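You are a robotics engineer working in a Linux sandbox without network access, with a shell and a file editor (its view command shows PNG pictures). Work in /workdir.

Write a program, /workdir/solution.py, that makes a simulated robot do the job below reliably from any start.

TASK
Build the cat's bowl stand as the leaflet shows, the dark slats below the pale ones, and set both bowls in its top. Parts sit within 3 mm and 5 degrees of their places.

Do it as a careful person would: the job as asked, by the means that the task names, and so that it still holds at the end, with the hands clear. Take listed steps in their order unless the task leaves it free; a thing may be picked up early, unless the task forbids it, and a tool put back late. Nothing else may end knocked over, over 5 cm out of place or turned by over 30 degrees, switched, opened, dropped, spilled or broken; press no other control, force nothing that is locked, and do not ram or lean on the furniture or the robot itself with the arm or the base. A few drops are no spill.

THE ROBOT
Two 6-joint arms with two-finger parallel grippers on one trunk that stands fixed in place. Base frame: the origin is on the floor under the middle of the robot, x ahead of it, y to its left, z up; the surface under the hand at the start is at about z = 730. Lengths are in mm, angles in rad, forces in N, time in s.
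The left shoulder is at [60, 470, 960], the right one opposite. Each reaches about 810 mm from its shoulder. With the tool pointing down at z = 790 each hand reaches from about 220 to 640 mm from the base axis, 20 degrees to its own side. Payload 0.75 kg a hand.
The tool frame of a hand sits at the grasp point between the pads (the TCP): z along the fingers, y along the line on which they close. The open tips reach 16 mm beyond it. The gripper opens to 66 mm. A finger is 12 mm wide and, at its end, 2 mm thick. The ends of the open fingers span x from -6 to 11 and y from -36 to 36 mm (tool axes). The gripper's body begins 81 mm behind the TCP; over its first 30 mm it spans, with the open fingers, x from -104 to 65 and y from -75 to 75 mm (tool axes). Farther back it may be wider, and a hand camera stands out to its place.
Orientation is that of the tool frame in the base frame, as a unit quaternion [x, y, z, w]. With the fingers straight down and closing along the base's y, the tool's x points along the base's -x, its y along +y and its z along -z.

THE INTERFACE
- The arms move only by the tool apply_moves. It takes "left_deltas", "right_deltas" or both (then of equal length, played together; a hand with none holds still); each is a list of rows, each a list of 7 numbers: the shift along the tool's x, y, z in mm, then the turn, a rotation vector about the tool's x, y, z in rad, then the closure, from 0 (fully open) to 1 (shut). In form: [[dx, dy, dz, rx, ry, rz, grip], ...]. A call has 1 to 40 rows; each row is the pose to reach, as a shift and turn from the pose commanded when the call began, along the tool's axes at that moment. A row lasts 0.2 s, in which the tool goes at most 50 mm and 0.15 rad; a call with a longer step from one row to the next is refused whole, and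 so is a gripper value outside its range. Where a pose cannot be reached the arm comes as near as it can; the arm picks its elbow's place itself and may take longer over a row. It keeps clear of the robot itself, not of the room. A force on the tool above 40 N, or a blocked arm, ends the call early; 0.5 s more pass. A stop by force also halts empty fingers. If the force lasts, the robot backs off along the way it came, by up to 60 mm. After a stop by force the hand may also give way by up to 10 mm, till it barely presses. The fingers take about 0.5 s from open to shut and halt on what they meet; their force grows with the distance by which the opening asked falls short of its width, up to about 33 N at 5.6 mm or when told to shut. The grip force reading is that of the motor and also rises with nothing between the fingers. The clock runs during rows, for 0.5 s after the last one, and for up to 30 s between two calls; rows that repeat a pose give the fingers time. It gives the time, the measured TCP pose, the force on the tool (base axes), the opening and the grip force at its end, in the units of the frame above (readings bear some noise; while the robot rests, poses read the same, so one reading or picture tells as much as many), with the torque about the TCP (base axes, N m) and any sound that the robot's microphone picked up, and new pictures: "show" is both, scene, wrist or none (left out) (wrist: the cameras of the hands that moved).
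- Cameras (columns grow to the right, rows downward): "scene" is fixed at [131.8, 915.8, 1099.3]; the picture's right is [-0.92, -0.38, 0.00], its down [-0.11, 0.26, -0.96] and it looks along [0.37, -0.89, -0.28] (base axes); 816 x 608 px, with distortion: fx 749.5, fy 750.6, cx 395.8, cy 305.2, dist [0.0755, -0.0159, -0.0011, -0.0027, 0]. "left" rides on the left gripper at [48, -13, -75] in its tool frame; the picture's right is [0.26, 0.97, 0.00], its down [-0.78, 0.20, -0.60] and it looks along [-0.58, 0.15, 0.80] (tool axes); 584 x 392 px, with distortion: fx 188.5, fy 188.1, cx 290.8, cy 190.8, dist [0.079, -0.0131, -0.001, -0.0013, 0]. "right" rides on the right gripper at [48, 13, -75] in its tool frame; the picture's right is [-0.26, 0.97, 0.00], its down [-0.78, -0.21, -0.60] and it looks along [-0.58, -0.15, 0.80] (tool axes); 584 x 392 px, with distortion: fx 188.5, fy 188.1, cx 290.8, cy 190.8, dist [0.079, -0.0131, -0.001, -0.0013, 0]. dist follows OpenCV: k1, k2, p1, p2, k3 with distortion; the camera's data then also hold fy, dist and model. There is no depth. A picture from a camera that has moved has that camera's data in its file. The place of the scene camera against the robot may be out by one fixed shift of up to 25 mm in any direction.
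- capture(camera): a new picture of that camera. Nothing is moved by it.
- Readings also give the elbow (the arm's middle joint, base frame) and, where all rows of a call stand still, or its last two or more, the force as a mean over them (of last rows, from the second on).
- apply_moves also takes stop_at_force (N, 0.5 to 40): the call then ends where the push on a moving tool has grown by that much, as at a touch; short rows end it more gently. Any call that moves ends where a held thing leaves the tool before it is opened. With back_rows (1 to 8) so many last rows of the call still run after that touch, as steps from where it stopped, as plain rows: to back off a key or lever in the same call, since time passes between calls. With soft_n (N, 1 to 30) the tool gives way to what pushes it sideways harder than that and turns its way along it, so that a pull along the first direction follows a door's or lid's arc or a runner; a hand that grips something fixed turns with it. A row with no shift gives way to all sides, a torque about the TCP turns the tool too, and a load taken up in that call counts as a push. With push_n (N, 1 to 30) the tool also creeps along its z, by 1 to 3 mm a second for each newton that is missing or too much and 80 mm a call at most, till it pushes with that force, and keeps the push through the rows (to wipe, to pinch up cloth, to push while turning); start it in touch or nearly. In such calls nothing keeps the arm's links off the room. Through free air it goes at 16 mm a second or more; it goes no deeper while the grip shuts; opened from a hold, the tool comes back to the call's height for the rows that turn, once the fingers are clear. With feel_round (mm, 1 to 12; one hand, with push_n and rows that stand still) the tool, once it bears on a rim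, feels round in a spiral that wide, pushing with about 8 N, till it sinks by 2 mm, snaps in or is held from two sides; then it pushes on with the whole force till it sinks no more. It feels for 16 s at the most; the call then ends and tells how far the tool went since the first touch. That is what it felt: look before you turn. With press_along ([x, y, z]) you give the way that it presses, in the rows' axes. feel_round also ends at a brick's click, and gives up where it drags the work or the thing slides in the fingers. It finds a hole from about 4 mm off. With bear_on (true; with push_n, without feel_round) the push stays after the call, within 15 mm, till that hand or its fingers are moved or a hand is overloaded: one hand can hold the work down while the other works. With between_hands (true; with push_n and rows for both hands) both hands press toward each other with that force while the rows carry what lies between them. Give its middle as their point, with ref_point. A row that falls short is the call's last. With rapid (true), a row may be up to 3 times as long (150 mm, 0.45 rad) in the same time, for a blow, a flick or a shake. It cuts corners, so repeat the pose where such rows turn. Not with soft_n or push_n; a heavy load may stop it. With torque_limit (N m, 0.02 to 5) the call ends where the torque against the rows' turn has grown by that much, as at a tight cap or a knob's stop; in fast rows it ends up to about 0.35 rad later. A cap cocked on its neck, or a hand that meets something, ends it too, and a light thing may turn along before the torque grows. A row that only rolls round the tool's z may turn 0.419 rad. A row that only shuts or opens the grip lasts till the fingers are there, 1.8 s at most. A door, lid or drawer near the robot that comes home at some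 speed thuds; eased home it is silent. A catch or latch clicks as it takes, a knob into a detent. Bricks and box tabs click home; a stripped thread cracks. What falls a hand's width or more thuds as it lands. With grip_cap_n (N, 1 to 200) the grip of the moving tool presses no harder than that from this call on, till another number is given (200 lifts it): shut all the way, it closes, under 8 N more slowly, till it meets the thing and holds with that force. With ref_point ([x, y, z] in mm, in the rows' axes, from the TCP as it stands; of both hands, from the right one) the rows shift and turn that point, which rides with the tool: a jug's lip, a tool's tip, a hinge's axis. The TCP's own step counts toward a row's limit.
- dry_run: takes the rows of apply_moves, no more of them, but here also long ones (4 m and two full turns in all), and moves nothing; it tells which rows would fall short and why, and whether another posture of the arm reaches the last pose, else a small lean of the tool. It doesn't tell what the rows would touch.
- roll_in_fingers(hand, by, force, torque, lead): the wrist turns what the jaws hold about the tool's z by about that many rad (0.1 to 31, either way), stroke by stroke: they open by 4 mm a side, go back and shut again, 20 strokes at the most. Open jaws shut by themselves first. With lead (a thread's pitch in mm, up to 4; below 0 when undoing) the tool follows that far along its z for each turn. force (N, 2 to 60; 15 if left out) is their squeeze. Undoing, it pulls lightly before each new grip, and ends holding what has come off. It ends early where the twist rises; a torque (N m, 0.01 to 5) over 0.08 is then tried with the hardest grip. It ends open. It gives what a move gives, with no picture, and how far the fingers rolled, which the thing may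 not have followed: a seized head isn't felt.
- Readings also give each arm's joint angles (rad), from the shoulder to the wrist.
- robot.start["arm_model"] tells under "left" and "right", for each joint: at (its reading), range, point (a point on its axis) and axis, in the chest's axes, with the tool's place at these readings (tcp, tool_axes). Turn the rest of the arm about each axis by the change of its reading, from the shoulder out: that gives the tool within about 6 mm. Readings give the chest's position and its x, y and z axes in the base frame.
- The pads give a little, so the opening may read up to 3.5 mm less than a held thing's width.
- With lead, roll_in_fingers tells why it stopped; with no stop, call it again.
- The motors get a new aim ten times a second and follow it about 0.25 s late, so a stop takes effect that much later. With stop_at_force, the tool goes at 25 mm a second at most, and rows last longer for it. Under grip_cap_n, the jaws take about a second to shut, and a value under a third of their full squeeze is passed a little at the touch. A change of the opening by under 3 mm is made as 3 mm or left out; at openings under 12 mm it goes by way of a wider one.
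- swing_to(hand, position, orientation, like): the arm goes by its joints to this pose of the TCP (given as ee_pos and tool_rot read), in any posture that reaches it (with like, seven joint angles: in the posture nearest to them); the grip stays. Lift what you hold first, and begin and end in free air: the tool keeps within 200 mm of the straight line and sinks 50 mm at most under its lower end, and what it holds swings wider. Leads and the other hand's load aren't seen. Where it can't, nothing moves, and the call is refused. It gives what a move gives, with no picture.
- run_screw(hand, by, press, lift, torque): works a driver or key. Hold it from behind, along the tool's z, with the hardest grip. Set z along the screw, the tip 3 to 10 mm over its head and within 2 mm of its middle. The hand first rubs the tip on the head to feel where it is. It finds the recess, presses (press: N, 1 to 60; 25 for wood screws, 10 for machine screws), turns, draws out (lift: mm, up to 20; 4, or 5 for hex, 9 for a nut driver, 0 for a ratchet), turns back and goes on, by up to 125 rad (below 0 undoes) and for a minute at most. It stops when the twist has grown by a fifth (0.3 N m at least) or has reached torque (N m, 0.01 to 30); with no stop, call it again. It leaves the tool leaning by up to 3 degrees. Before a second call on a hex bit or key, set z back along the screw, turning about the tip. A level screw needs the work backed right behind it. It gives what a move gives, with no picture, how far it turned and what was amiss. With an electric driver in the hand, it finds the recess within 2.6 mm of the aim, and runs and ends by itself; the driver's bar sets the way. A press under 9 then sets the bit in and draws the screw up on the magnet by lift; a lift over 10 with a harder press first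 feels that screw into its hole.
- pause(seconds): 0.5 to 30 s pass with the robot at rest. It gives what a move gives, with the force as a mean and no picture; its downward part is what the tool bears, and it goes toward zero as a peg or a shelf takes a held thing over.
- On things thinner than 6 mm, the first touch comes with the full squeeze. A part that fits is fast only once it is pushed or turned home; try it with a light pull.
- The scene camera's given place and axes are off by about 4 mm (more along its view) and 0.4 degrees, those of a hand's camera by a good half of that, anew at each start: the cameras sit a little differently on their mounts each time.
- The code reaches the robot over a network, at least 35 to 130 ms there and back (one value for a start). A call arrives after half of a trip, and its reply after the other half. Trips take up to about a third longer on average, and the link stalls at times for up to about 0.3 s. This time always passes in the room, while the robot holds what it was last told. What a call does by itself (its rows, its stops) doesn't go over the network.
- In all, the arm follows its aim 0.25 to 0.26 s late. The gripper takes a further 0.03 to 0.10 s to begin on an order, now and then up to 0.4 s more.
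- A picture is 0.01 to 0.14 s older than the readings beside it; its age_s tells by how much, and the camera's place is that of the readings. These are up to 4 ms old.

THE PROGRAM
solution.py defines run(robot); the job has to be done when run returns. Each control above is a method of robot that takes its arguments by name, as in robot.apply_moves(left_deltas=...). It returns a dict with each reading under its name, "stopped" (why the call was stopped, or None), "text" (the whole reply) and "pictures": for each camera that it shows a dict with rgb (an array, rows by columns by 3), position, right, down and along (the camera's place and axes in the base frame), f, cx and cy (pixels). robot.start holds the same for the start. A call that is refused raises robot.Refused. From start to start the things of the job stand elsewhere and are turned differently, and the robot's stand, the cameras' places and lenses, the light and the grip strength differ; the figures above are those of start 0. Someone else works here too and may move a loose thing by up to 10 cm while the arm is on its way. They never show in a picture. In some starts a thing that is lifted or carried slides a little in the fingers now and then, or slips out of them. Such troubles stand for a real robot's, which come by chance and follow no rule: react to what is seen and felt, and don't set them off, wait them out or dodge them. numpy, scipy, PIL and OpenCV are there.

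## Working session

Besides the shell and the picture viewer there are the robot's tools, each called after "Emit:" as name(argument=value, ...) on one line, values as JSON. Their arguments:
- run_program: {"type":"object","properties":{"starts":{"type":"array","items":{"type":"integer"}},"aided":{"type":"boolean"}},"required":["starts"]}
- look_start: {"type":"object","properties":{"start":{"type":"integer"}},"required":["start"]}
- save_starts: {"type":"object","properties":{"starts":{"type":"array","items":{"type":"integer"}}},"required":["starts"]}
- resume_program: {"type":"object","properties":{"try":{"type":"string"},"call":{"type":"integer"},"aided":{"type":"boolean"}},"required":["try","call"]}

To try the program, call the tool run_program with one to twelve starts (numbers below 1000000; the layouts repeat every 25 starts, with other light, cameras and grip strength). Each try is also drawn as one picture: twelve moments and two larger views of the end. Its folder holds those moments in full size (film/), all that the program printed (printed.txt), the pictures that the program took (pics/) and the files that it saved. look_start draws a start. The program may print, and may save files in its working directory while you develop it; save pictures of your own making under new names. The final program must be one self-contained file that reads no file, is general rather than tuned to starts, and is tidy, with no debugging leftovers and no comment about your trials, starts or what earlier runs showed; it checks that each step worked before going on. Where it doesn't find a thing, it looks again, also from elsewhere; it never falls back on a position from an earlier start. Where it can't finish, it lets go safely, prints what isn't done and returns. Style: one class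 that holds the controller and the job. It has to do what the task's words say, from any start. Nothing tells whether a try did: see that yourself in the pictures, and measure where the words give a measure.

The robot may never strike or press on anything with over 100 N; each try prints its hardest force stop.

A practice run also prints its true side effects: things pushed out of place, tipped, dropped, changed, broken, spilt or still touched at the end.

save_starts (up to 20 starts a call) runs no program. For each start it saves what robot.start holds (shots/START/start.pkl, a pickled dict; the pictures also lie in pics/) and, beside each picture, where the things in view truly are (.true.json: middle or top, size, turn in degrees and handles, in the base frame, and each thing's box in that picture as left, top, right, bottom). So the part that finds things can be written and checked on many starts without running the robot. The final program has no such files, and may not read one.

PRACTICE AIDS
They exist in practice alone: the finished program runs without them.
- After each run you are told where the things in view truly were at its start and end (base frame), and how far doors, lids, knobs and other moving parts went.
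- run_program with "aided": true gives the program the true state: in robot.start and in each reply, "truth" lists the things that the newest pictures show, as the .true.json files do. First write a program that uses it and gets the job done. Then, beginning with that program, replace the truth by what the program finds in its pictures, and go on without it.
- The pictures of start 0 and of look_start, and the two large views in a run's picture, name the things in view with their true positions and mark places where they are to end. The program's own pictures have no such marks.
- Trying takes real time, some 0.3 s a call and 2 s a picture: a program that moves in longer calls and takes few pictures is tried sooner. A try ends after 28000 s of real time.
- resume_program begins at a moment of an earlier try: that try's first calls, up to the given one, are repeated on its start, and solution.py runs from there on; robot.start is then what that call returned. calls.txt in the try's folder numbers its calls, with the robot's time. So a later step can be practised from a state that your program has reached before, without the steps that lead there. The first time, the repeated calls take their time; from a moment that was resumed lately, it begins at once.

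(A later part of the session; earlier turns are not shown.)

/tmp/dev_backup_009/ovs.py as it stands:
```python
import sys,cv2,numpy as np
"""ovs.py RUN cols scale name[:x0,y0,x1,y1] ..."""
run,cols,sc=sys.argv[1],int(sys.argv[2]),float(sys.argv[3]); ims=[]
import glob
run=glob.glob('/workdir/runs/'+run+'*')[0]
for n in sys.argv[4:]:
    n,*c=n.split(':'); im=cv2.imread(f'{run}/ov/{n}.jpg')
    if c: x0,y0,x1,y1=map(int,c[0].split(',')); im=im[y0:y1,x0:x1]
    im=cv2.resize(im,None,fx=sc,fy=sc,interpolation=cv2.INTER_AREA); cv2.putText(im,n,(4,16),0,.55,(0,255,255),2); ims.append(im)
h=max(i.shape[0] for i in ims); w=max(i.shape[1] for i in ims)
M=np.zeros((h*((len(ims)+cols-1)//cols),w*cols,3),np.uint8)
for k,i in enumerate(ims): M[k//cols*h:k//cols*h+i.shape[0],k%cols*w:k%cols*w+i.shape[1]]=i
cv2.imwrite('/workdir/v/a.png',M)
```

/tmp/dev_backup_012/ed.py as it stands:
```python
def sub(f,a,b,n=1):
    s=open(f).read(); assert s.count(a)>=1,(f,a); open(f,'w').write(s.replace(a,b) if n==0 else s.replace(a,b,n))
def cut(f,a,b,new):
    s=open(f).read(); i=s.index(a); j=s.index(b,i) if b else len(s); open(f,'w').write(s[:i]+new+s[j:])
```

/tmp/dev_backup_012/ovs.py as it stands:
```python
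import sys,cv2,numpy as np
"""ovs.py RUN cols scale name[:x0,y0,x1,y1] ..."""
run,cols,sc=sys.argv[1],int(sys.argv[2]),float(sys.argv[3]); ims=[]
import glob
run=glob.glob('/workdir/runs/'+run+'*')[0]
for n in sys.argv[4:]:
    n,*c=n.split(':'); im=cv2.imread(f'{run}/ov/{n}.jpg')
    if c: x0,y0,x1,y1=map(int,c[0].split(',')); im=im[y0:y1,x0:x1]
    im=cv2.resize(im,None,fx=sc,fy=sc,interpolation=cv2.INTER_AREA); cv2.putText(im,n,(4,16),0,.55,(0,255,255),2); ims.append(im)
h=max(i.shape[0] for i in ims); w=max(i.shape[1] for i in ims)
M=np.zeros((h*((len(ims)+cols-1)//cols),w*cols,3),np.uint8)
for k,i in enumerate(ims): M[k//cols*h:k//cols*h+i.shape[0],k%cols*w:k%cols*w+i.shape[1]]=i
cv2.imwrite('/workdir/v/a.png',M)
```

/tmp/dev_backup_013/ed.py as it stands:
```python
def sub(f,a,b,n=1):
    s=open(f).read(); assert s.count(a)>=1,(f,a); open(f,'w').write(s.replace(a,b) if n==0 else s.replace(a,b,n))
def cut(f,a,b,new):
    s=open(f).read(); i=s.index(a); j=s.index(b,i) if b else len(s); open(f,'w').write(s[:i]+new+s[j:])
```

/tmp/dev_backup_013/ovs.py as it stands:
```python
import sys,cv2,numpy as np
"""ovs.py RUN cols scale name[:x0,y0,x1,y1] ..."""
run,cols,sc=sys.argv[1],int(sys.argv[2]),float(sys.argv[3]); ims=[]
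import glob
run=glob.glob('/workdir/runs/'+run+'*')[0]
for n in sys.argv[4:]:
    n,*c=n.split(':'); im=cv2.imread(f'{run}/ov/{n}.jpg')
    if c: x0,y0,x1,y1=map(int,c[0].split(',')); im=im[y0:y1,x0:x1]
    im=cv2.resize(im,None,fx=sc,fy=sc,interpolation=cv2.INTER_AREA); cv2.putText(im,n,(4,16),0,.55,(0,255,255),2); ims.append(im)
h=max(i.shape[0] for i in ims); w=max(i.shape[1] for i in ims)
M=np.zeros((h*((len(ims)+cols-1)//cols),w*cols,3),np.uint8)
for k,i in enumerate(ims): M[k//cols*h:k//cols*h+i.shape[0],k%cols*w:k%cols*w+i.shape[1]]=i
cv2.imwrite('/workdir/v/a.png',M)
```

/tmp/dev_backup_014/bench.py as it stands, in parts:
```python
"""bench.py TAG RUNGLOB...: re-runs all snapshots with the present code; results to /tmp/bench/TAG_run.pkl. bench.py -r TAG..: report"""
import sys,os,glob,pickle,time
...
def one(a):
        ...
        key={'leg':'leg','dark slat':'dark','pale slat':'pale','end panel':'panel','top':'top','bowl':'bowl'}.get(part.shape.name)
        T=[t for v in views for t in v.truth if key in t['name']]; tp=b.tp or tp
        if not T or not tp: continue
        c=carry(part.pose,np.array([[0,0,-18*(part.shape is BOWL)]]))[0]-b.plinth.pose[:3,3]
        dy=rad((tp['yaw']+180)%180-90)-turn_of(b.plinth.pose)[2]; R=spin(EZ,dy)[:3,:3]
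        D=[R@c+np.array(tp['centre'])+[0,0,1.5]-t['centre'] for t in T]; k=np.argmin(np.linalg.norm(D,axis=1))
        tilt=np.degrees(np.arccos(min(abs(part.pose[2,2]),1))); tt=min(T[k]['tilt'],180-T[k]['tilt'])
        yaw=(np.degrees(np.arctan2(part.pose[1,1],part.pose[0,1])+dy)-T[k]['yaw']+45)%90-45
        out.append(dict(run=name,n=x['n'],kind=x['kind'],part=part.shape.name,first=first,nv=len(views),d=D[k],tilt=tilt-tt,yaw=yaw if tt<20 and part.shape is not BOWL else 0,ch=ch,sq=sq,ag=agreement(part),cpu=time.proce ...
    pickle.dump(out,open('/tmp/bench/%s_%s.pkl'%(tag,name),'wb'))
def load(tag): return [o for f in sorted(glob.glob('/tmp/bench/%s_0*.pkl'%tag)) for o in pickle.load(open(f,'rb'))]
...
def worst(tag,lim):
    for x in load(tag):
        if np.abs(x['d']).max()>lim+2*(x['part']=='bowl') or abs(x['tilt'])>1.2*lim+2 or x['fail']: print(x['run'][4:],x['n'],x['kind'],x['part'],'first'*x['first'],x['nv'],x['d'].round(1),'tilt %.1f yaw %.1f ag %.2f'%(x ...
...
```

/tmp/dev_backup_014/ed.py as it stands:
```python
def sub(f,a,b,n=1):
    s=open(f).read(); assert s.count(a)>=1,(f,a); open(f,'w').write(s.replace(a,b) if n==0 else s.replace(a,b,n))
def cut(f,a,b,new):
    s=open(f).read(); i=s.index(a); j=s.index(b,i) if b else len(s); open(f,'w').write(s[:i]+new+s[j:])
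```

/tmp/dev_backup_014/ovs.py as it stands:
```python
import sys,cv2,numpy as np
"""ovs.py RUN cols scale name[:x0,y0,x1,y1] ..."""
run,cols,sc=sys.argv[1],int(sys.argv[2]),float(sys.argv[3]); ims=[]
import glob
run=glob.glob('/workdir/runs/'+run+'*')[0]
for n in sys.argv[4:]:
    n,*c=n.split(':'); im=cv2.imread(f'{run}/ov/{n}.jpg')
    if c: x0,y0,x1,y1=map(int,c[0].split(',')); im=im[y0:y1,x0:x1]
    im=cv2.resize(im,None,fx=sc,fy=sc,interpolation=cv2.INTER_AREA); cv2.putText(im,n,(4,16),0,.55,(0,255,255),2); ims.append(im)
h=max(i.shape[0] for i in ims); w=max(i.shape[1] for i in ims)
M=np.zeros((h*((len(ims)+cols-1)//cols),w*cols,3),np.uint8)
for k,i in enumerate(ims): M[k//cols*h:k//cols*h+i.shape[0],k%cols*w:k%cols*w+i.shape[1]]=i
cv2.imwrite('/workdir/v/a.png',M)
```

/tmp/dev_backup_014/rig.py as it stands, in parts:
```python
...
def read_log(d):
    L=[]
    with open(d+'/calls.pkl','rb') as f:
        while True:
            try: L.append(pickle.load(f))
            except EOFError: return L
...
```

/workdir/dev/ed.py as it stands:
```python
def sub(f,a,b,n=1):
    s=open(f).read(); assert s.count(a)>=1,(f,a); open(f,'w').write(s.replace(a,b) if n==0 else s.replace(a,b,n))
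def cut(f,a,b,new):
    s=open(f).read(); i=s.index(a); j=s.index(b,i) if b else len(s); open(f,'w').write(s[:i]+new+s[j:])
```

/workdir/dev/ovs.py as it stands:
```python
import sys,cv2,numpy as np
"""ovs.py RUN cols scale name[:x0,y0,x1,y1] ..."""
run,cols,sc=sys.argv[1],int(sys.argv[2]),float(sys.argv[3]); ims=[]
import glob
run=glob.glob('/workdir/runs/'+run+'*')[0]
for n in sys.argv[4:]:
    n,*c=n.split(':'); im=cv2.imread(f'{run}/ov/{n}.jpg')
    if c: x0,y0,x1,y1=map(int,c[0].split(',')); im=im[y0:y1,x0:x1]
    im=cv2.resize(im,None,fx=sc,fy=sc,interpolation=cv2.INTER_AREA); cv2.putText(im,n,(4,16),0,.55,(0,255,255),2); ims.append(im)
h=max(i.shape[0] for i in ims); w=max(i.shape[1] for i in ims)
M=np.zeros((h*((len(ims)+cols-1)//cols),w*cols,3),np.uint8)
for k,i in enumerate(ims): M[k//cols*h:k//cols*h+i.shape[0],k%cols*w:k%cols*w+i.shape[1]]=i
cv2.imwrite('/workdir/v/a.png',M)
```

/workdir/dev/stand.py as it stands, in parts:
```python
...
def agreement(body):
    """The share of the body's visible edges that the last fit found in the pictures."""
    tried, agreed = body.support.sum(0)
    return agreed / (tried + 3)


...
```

```bash
cd /workdir/dev; grep -n -A14 'PICK end panel' ../runs/013_start25/trace.txt | cut -c1-170 | head -50; python ovs.py 013_start25 2 1 500r 527l
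```

```text
229:#469 PICK end panel [466. 474. 775.] left [ 0. 10. 20.] h0/l0 cost 5.9 open 21 for rack
230-#473   look ls 0.75 n=[75 59] [0.1 -0.4 -0.4|0.0 -0.3 -0.1]
231-#475   low [0.8 -0.1 0.4|0.1 -0.2 -0.2] F2 
232-#476   down [0.7 0.0 -0.2|-0.1 -0.0 0.0] F1 
233-#477   shut 7.0
234-#479   watch l 0.77 n=[46] [-0.1 -0.0 -0.2|0.5 0.2 0.2]
235-#479 PUT rack [445.  19. 790.] h-89/l0
236-#482   watch ls 0.81 n=[46 20] [-0.0 0.1 -0.1|-0.1 -0.0 -0.1] goal [-1.5 -0.6 23.4|0.1 0.0 0.2]
237-#483   low [-0.6 -0.3 0.5|0.0 -0.1 0.1] F1 h 6.5..6.6
238-#484   down [0.4 -0.4 2.8|-0.2 0.0 0.0] F10 h 0.7..1.0
239-#490   look ls 0.80 n=[71 26] [-0.1 0.0 0.4|0.1 0.3 0.1] goal [-0.1 0.0 0.4|0.1 0.3 0.1]
240:#490 PICK end panel [445.  19. 790.] right [ 0. 10. 20.] h90/l25 cost 0.8 open 21 for right end panel
241-#494   look rs 0.81 n=[80 19] [-0.2 0.3 0.6|-0.3 -0.1 0.1]
242-#496   low [0.0 0.7 1.2|0.3 -0.1 0.2] F2 
243-#497   down [-0.4 0.3 0.3|-0.2 -0.0 0.0] F1 
244-#498   shut 7.0
245-#500   watch r 0.58 n=[61] [1.4 0.2 0.0|0.4 1.3 0.0] ERR[-1.1  0.5  8.2]
246-#500 PUT right end panel [597. -84. 796.] h0/l26
247-#503   watch rs 0.63 n=[60 23] [3.1 -0.2 5.0|-0.3 2.7 0.0] goal [-0.4 0.8 81.9|0.0 2.4 -0.1]
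248-#504   low [-0.5 0.2 -0.5|0.2 -0.0 0.2] F2 h 69.5..69.6
249-#505   watch r 0.56 n=[60] [-0.0 0.2 0.7|0.1 -0.9 -0.4] goal [-0.6 0.3 69.6|-0.1 -0.9 0.4]
250-#506   down [-0.7 -0.1 -0.5|-0.3 0.1 -0.2] F0 h 55.3..55.6
251-#508   watch rs 0.63 n=[53 21] [0.4 -0.1 0.5|-0.1 0.5 0.2] goal [-0.3 -0.4 54.4|-0.1 0.6 -0.2]
252-#509   down [1.0 0.1 0.1|-0.1 0.1 -0.4] F1 h 36.0..36.1
253-#510   down [0.3 0.4 0.8|-0.0 -0.1 -0.3] F2 h 16.7..17.0
254-#511   down [0.3 0.8 3.0|-0.1 -0.4 -0.0] F4 h 0.8..1.4
--
256:#517 PICK end panel [606. 475. 774.] left [ 0. 10. 20.] h0/l0 cost 0.2 open 21 for left end panel
257-#521   look ls 0.80 n=[70 53] [0.2 -0.2 0.0|0.8 -0.3 -0.1]
258-#523   low [1.5 0.2 0.5|-0.0 -0.4 0.2] F2 
259-#524   down [0.9 0.4 0.3|-0.0 0.1 0.2] F2 
260-#525   shut 7.0
261-#527   watch l 0.71 n=[46] [-0.3 -0.7 0.8|-0.4 0.3 0.2] ERR[ 2.3 -0.4  7.4]
262-#527 PUT left end panel [594. 196. 797.] h1/l0
263-#530   GUESS merit was 4.2 [-1.5 0.6 -6.1|-0.6 2.9 0.1]
264-#530   watch ls 0.69 n=[50 42] [1.6 1.0 7.4|0.6 3.2 -0.2] goal [-2.8 -0.9 80.8|-0.6 3.0 0.3]
265-#531   low [0.4 0.6 -1.0|0.0 0.2 0.4] F0 h 68.8..69.1
266-#532   watch l 0.68 n=[49] [0.2 0.1 -0.3|-0.1 0.6 -0.3] goal [0.0 0.6 68.9|0.0 0.8 0.6]
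267-#533   down [0.6 0.7 1.1|-0.2 -0.0 0.1] F1 h 57.1..57.1
268-#535   watch ls 0.70 n=[49 37] [-0.1 -0.0 0.3|0.0 -0.1 0.2] goal [0.6 0.9 57.4|-0.1 -0.2 0.0]
269-#536   down [0.7 0.6 0.9|-0.2 -0.3 0.0] F2 h 36.7..37.2
270-#537   down [0.3 0.8 0.6|-0.0 0.1 -0.0] F2 h 16.5..16.6
```

View /workdir/v/a.png

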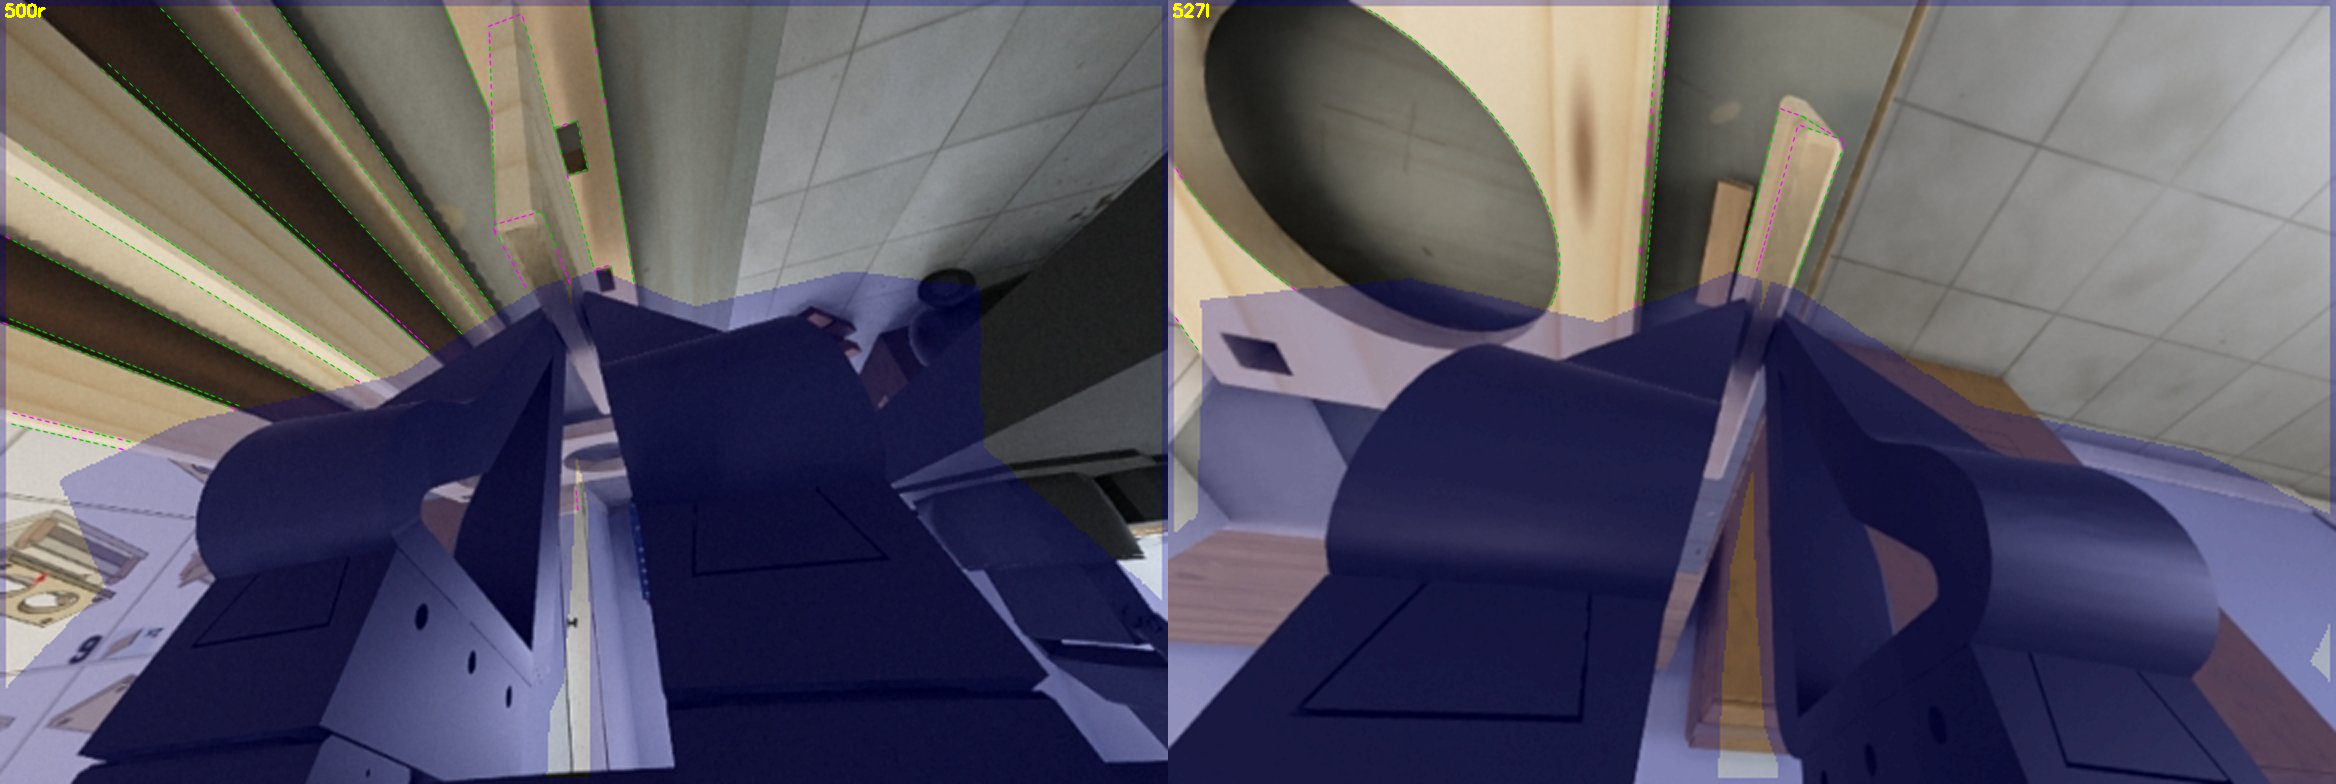

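```bash
cd /workdir/runs; for d in 013_*; do echo $d $(awk '/PICK/{n=$3" "$4} /shut/{printf "%s:%s ", substr(n,1,3), $3}' $d/trace.txt); done; ls; cd ../dev; cat sm.py | head -60; python sm.py 013 -e | head -60
```

```text
013_start25 leg:27.0 leg:26.9 leg:26.9 leg:27.1 leg:27.0 leg:27.0 leg:27.1 leg:26.9 dar:7.0 dar:7.0 dar:7.0 pal:7.0 pal:7.0 pal:7.0 end:7.0 end:7.0 end:7.0 top:29.9 bow:7.4 bow:6.6 bow:6.5
013_start26 leg:27.0 leg:27.0 leg:27.0 leg:27.0 leg:14.8
013_start28 leg:27.0 leg:27.0 leg:27.0 leg:27.0 dar:6.9 dar:6.9 dar:6.9 pal:6.9 pal:6.9 end:6.9 end:6.9 end:6.9 top:29.7 bow:6.9 bow:6.6 bow:6.3
013_start29 leg:27.0 leg:27.0 leg:27.0 leg:27.0 leg:27.0 dar:6.8 dar:6.8 dar:6.8 dar:6.8 dar:7.0 dar:6.8 pal:6.8 pal:6.8 pal:6.8 end:6.8 end:6.8 end:6.8 top:29.6 bow:7.8 bow:7.3
013_start30 leg:27.2 leg:27.2 leg:27.2 leg:27.2 leg:27.2 dar:6.8 dar:6.8 dar:6.8 pal:6.8 pal:6.8 end:6.8 end:6.8 end:6.8 top:29.3 bow:7.4 bow:7.2
013_start31 leg:27.0 leg:27.0 leg:26.8 leg:27.0 dar:6.8 dar:6.8 dar:6.8 pal:6.8 pal:6.8 pal:6.8 pal:6.8 pal:6.8 end:6.8 end:6.8 end:6.8 top:29.8 bow:7.5 bow:6.5 bow:6.3
013_start32 leg:27.4 leg:27.0 leg:15.2 leg:27.0 leg:27.4 leg:27.4 leg:27.0
013_start33 leg:27.3 leg:27.0 leg:27.3 leg:27.3 dar:7.1 dar:7.1 dar:7.1 dar:7.1 dar:7.1 pal:7.1 pal:7.1 pal:7.1 pal:7.1 pal:7.1 end:7.1 end:7.1 end:7.1 top:30.1 top:29.4 top:30.1 top:29.4 top:30.4 top:29.8 top:30.1 top:29.8 top:30.4 top:29.8 top:30.4 top:29.8 top:31.3 top:30.1
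003_start4
004_start0
005_start0
006_start2
006_start6
006_start8
007_start0
007_start14
008_start10
008_start12
008_start13
008_start17
008_start18
008_start22
008_start3
008_start5
009_start7
010_start7
011_start7
012_start26
012_start27
012_start28
013_start25
013_start26
013_start28
013_start29
013_start30
013_start31
013_start32
013_start33
014_start28
014_start33
"""sm.py RUN: short summary of every try of a run"""
import sys,glob,re
for d in sorted(glob.glob('/workdir/runs/%s*'%sys.argv[1])):
    L=open(d+'/trace.txt').read().split('\n'); print('==',d.split('/')[-1],L[-2][:150]); cur=None; tries=0; out=[]
    for l in L:
        w=l.split()
        if len(w)<2: continue
        if w[1] in('PUT','PICK'):
            if cur and tries>2: out.append('%s tries=%d'%(cur,tries))
            cur=' '.join(w[:5]).split('[')[0]+(w[-1] if w[1]=='PUT' else ''); tries=0
        if w[1]=='low' and 'PUT' in (cur or ''): tries+=1; tries+=tries==1
        if w[1] in('TROUBLE','FORGET','SETDOWN','GROOVES','travel','Traceback') or w[1]=='FOUND' and not l.endswith('MISSING []') or w[1]=='FOUND' and len(w)>5 or 'Error' in l: out.append(l[:150])
        if 'ERR' in l and '-e' in sys.argv: out.append('%s %s %s %s'%(w[0],cur,w[1],l[l.index('ERR'):]))
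        m=re.search(r' F(\d+)',l)
        if m and int(m.group(1))>14: out.append('%s %s F%s'%(w[0],cur,m.group(1)))
    print('\n'.join('   '+o for o in out))
== 013_start25 real 1424 s cpu 137 undone []
   #51 PUT far right legh1/l59 tries=3
   #100   GROOVES turned
   #156 TROUBLE the far left leg is out of reach with this grasp
   #157 SETDOWN leg
   #131 PUT far left legh0/l58 tries=4
   #183 PUT far left legh0/l59 tries=3
   #320 PUT near dark slath91/l16 tries=4
   #395 PUT far pale slath-89/l49 tries=4
   #500 #490 PICK end panel  watch ERR[-1.1  0.5  8.2]
   #527 #517 PICK end panel  watch ERR[ 2.3 -0.4  7.4]
   #583 #573 PICK bowl  watch ERR[-1.5  1.2 -5.1]
   #586 #583 PUT right bowl h-59/l-1 watch ERR[ 1.   0.6 -2.7]
   #591 #583 PUT right bowl h-59/l-1 watch ERR[-0.5  0.3 -2.5]
   #607 #598 PICK bowl  watch ERR[-1.   2.1 -5. ]
   #628 #618 PICK bowl  watch ERR[-0.7 -1.6 -4.2]
   #631 #628 PUT left bowl h14/l0 watch ERR[-0.1 -0.9 -2.4]
== 013_start26 real 466 s cpu 43 undone ['near right leg', 'near left leg', 'far dark slat', 'near dark slat', 'far pale slat', 'near pale slat', 'right end panel', 
   #125 #115 PICK leg  watch ERR[-0.7  0.2 29.8]
   #128 #125 PUT near right legh89/l6 watch ERR[-0.5  2.1 28.7]
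   #129 #125 PUT near right legh89/l6 F17
   #132 #125 PUT near right legh89/l6 watch ERR[-0.3  5.4 25.9]
   #133 #125 PUT near right legh89/l6 F19
   #136 #125 PUT near right legh89/l6 watch ERR[-0.5  5.4 24.4]
   #137 #125 PUT near right legh89/l6 F19
   #140 #125 PUT near right legh89/l6 watch ERR[-0.3  5.  22.5]
   #141 #125 PUT near right legh89/l6 F21
   #142 TROUBLE the near right leg does not go in
   #143 SETDOWN leg
   #144 travel right [372. -40. 848.] MISS [-3.3 -8.8 -13.1|-2.4 1.4 0.0]
   #156 travel right [336. -13. 864.] MISS [-0.2 -3.3 -9.7|-1.6 0.2 0.3]
   #125 PUT near right legh89/l6 tries=5
   #161 TROUBLE the right hand was stopped: out of reach
   #164 TROUBLE the right hand was stopped: out of reach
   #167 TROUBLE the right hand was stopped: out of reach
   #170 TROUBLE the right hand was stopped: out of reach
   #173 TROUBLE the right hand was stopped: out of reach
   #176 TROUBLE the right hand was stopped: out of reach
== 013_start28 real 1141 s cpu 107 undone []
   #51 PUT far right legh0/l37 tries=3
   #244 #234 PICK pale slat  watch ERR[-2.7  0.2  1.1]
   #275 #265 PICK pale slat  watch ERR[-1.1  0.4  2.5]
   #283 #275 PUT near pale slath89/l17 watch ERR[-3.3  0.9  2.6]
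   #309 #275 PUT near pale slath89/l17 watch ERR[-2.5  1.2  1. ]
   #275 PUT near pale slath89/l17 tries=5
   #443 #433 PICK bowl  watch ERR[-0.8 -2.4 -3.9]
   #447 #443 PUT right bowl h151/l2 watch ERR[ 1.7  2.4 -4.3]
   #449 #443 PUT right bowl h151/l2 watch ERR[ 2.9  2.6 -3.6]
   #452 #443 PUT right bowl h151/l2 watch ERR[ 2.3  2.5 -3.8]
   #469 #459 PICK bowl  watch ERR[-1.2  1.7 -4.7]
   #472 #469 PUT rack h-1/l-2 watch ERR[-1.8  1.1 -3.8]
   #480 #469 PUT rack h-1/l-2 look ERR[-2.3 -2.8 -0.4]
   #490 #480 PICK bowl  watch ERR[-2.2 -2.5 -4.5]
   #493 #490 PUT left bowl h0/l0 watch ERR[-1.5 -1.3 -3.4]
   #495 #490 PUT left bowl h0/l0 watch ERR[-1.4 -1.  -3.1]
== 013_start29 real 1304 s cpu 113 undone []
   #77 PUT far right legh0/l46 tries=3
   #253 TROUBLE the far dark slat is out of reach with this grasp
   #254 SETDOWN dark slat
   #306 #302 PICK dark slat  look ERR[-1.5 -3.2  0.6]
```

```bash
cd /workdir/dev; python - <<'EOF'
from ed import *
sub('bench.py',"fail=fail))","fail=fail,pl=(agreement(b.plinth),b.plinth.support[:,0].sum()),oth=[(o.shape.name,bool(o.seat),agreement(o),o.support[:,0].sum()) for o in b.things if o is not part and hasattr(o,'support')]))")
EOF
time python bench.py ms 013; python - <<'EOF'
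import sys; sys.path.insert(0,'/workdir/dev')
from bench import *
O=load('ms')
pl=np.array([o['pl'] for o in O]); 
for lo,hi in((30,80),(80,150),(150,300),(300,9999)):
    a=pl[(pl[:,1]>lo)&(pl[:,1]<=hi),0]; print('plinth',lo,len(a),np.percentile(a,[0,1,5,50]).round(2))
for part in('leg','dark slat','pale slat','end panel','top','bowl'):
    a=[o['ag'] for o in O if o['kind']=='watch' and o['part']==part]; print(part,len(a),np.sort(a)[:6].round(2),np.median(a).round(2))
for part in('leg','dark slat','pale slat','end panel','top','bowl','rack'):
  for seat in(0,1):
    a=[x[2] for o in O for x in o['oth'] if x[0]==part and x[1]==seat and x[3]>80]; print('other',part,seat,len(a),np.sort(a)[:6].round(2))
worst('ms',3.5)
EOF
```

```text
plinth 30 84 [0.44 0.46 0.52 0.84]
plinth 80 228 [0.47 0.51 0.56 0.82]
plinth 150 340 [0.52 0.56 0.61 0.9 ]
plinth 300 22 [0.55 0.62 0.86 0.95]
leg 185 [0.63 0.65 0.65 0.65 0.67 0.68] 0.79
dark slat 78 [0.72 0.78 0.79 0.8  0.82 0.84] 0.89
pale slat 100 [0.41 0.46 0.47 0.47 0.48 0.49] 0.8
end panel 63 [0.43 0.53 0.56 0.56 0.58 0.59] 0.7
top 31 [0.73 0.76 0.78 0.78 0.79 0.8 ] 0.84
bowl 46 [0.83 0.85 0.86 0.86 0.87 0.87] 0.91
other leg 0 136 [0.05 0.13 0.7  0.71 0.72 0.73]
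other leg 1 681 [0.58 0.61 0.63 0.64 0.64 0.66]
other dark slat 0 182 [0.68 0.69 0.7  0.7  0.7  0.72]
other dark slat 1 227 [0.42 0.63 0.66 0.67 0.67 0.68]
other pale slat 0 281 [0.59 0.67 0.7  0.71 0.71 0.72]
other pale slat 1 116 [0.73 0.74 0.77 0.77 0.78 0.8 ]
other end panel 0 163 [0.64 0.65 0.66 0.66 0.66 0.66]
other end panel 1 0 []
other top 0 451 [0.81 0.81 0.84 0.85 0.85 0.86]
other top 1 60 [0.59 0.6  0.6  0.6  0.62 0.63]
other bowl 0 402 [0.74 0.74 0.76 0.77 0.77 0.77]
other bowl 1 15 [0.61 0.64 0.73 0.78 0.78 0.83]
other rack 0 554 [0.62 0.64 0.64 0.7  0.72 0.74]
other rack 1 0 []
start25 320 watch dark slat first 1 [-0.9  2.2 -7.7] tilt 3.0 yaw 1.3 ag 0.80 
start25 500 watch end panel first 1 [-1.   2.1  8.3] tilt -4.8 yaw -0.3 ag 0.66 
start25 527 watch end panel first 1 [0.3 0.1 7.6] tilt -1.8 yaw 0.3 ag 0.72 
start26 160 look leg  5 [17.4 26.8 32.6] tilt -88.7 yaw 0.0 ag 0.09 
start30 500 watch bowl first 1 [-5.6  2.  -0.4] tilt -0.0 yaw 0.0 ag 0.88 
start32 126 look leg  5 [27.7  6.3 22. ] tilt -62.7 yaw 0.0 ag 0.09 
real	4m44.596s
user	8m34.747s
sys	0m4.759s
```

```bash
cd /workdir/dev; ls ../runs/013_start25 | head; tail -5 ../runs/013_start25/calls.txt | cut -c1-200; cat > endtruth.py <<'EOF'
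"""endtruth.py RUN: last logged truth of each seated thing against the plinth"""
import sys,glob,pickle,numpy as np
from rig import read_log
np.set_printoptions(precision=1,suppress=True,linewidth=200)
for d in sorted(glob.glob('/workdir/runs/%s*'%sys.argv[1])):
    T=[r['truth'] for nm,k,r in read_log(d) if nm=='capture' and not isinstance(r,str) and r.get('truth')]
    T=[t for t in T if any('plinth' in x['name'] for x in t)]
    if not T: continue
    pl=next(x for x in T[-1] if 'plinth' in x['name']); a=np.radians((pl['yaw']+180)%180-90); R=np.array([[np.cos(a),np.sin(a),0],[-np.sin(a),np.cos(a),0],[0,0,1]])
    print(d.split('/')[-1],' '.join('%s%s'%(x['name'].split()[-1],R@(np.array(x['centre'])-pl['centre'])) for x in T[-1] if 'bowl' in x['name'] or 'top' in x['name']))
EOF
python endtruth.py 013; grep -h -A12 'PUT [a-z]* bowl' ../runs/013_start3[01]/trace.txt | cut -c1-160 | grep -v PICK | head -60
```

```text
calls.pkl
calls.txt
film
film.png
ov
pics
printed.txt
snaps.pkl
solution.py
trace.txt
640 1017.8 s apply_moves
641 1018.8 s apply_moves
642 1018.8 s capture
643 1018.9 s capture
644 1023.6 s apply_moves
013_start25 top[ 0.  0. 84.] bowl[ 2. 66. 75.] bowl[  2. -67.  75.] board[35.  0. -8.] leaflet[206.   0. 122.]
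013_start26 top[-40. 298.  15.] bowl[-153. -444.   10.] bowl[  49. -381.   10.] board[35.  0. -8.]
013_start28 top[ 0.  0. 84.] bowl[  2. -64.  75.] bowl[-1. 65. 75.] board[35.  0. -8.] leaflet[206.   0. 122.]
013_start29 top[ 0.  0. 84.] bowl[ 1. 66. 75.] bowl[  1. -67.  75.] board[35.  0. -8.] leaflet[206.   0. 122.]
013_start30 top[ 0.  1. 84.] bowl[-1. 67. 75.] bowl[  2. -64.  75.] board[36.  0. -8.] leaflet[207.   0. 122.]
013_start31 top[ 1.  0. 84.] bowl[ 2. 66. 75.] bowl[  3. -65.  75.] board[35.  0. -8.] leaflet[206.   0. 122.]
013_start32 top[-40. 298.  15.] bowl[-156. -428.   10.] bowl[  30. -385.   10.] board[35.  0. -8.] leaflet[206.   0. 122.]
013_start33 top[-29. 273.  15.] bowl[-120. -385.   10.] bowl[  30. -385.   10.] board[35.  0. -8.]
#500 PUT right bowl [500.   5. 846.] h96/l-1
#503   watch rs 0.76 n=[110   3] [-0.1 -0.2 1.0|0.2 0.1 -0.5] goal [1.7 0.4 65.4|-0.1 -0.2 0.5] ERR[ 1.5 -1.7 -3.2]
#504   low [0.7 -0.5 0.3|-0.0 -0.0 -0.1] F0 h 46.2..46.3
#505   watch r 0.77 n=[111] [0.0 -0.1 0.5|0.2 -0.2 -0.3] goal [0.9 -0.5 46.2|-0.1 -0.2 0.2] ERR[ 1.7 -1.6 -3.4]
#506   down [0.4 -0.1 0.3|0.1 0.1 0.1] F1 h 32.0..32.3
#508   watch rs 0.74 n=[111  28] [-0.1 0.1 0.1|0.2 0.0 -0.2] goal [0.5 -0.1 31.8|-0.0 -0.0 0.3] ERR[ 2.3 -1.2 -3.8]
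#509   down [0.5 -0.3 0.3|-0.0 0.2 0.2] F1 h 15.9..16.1
#515   look rs 0.80 n=[116  51] [0.2 1.0 -0.7|0.4 -1.1 -0.0] goal [0.1 1.1 -0.7|0.4 -1.1 -0.0]
#519   look rs 0.88 n=[96 21] [1.5 -2.8 -0.4|0.2 -0.2 0.1] bias 1.1
#521   low [0.7 -0.5 1.3|0.3 0.1 -0.1] F1 
#522   down [1.1 -0.6 -0.7|-0.0 -0.2 -0.1] F1 
#523   shut 7.2
--
#525 PUT left bowl [499. 137. 847.] h179/l-29
#530   watch rs 0.86 n=[73 46] [0.5 1.3 -2.8|-0.9 -0.6 -1.0] goal [-0.3 -3.3 66.2|-1.3 -0.0 0.6] ERR[ 1.5 -0.9 -4.2]
#531   low [0.4 0.5 2.6|0.5 -0.2 0.2] F1 h 48.6..49.6
#532   watch r 0.86 n=[72] [-0.1 0.3 -0.3|0.1 -0.1 -0.2] goal [-0.3 -0.0 49.2|0.4 -0.1 0.4] ?top[499  71] 0.37/108 ERR[ 0.6 -1.  -4.2]
#533   down [0.9 -0.4 0.9|0.1 -0.1 0.0] F1 h 32.9..33.1
#535   watch rs 0.83 n=[72 58] [0.1 0.0 0.0|-0.1 0.0 -0.0] goal [1.3 -0.0 32.9|-0.1 -0.1 -0.1] ERR[ 1.2 -1.2 -3.5]
#536   down [0.9 0.1 0.8|0.0 -0.2 0.1] F1 h 18.5..18.8
#542   look rs 0.78 n=[98 72] [-1.9 0.6 -0.8|0.5 -1.4 -0.0] goal [-1.9 0.8 -0.8|0.5 -1.4 -0.0] bias 1.2
real 1258 s cpu 121 undone []
--
#515 PUT right bowl [567.   7. 846.] h-14/l0
#518   watch rs 0.91 n=[119  22] [-0.0 -0.5 -1.2|0.3 0.2 0.1] goal [-1.1 0.7 65.4|-0.2 -0.0 0.1] ERR[-1.4  1.5 -3.2]
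#519   low [0.0 -0.6 -1.9|-0.3 0.0 -0.2] F1 h 43.6..44.0
#520   watch r 0.94 n=[119] [-0.0 -0.0 -0.0|0.0 0.1 -0.1] goal [0.0 -0.7 43.7|-0.2 0.1 -0.1] ERR[-1.2  1.1 -2.8]
#521   down [1.5 -0.4 1.3|-0.1 -0.0 -0.3] F2 h 33.1..33.3
#523   watch rs 0.91 n=[119  28] [0.1 0.1 0.4|-0.1 -0.1 -0.1] goal [1.9 0.1 32.8|-0.1 -0.2 -0.2] ERR[-1.3  2.  -2.8]
#524   down [0.7 0.8 1.3|0.1 -0.1 -0.1] F2 h 17.5..17.8
#530   look rs 0.87 n=[128  31] [0.7 -0.8 1.2|0.8 -0.0 -0.1] goal [0.7 -0.9 1.2|0.8 -0.0 -0.0] ERR[-2.5 -1.7 -0.4]
#533   look rs 0.89 n=[126  33] [0.1 -3.2 -0.4|0.3 0.1 -0.2]
#535   low [-0.0 -0.3 -0.0|-0.0 -0.0 -0.1] F1 
#536   down [0.1 -0.9 0.6|-0.0 -0.1 -0.2] F2 
#537   shut 6.5
--
#573 PUT left bowl [567. 140. 847.] h-2/l0
#576   watch ls 0.91 n=[120  39] [-0.2 0.9 -1.8|-0.1 0.3 -0.7] goal [0.4 2.9 65.1|0.3 0.9 -0.1]
#577   low [-0.1 1.1 -0.3|-0.1 0.0 0.1] F1 h 45.7..45.9
#578   watch l 0.93 n=[120] [-0.0 0.1 -0.3|-0.1 -0.2 -0.4] goal [-0.3 1.4 46.3|-0.1 0.1 0.5]
#579   down [-0.5 -1.0 0.2|-0.3 -0.1 -0.1] F1 h 32.2..32.7
#581   watch ls 0.91 n=[121  39] [0.0 0.1 -0.5|-0.3 -0.3 -0.5] goal [-0.3 -0.2 32.4|0.1 -0.2 0.4]
#582   down [0.7 -0.7 0.3|-0.0 -0.2 0.3] F0 h 16.1..16.4
#588   look ls 0.90 n=[127  71] [1.2 0.3 -0.5|-1.3 -0.5 -0.0] goal [1.2 0.4 -0.5|-1.3 -0.5 -0.0]
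real 1333 s cpu 123 undone []
```

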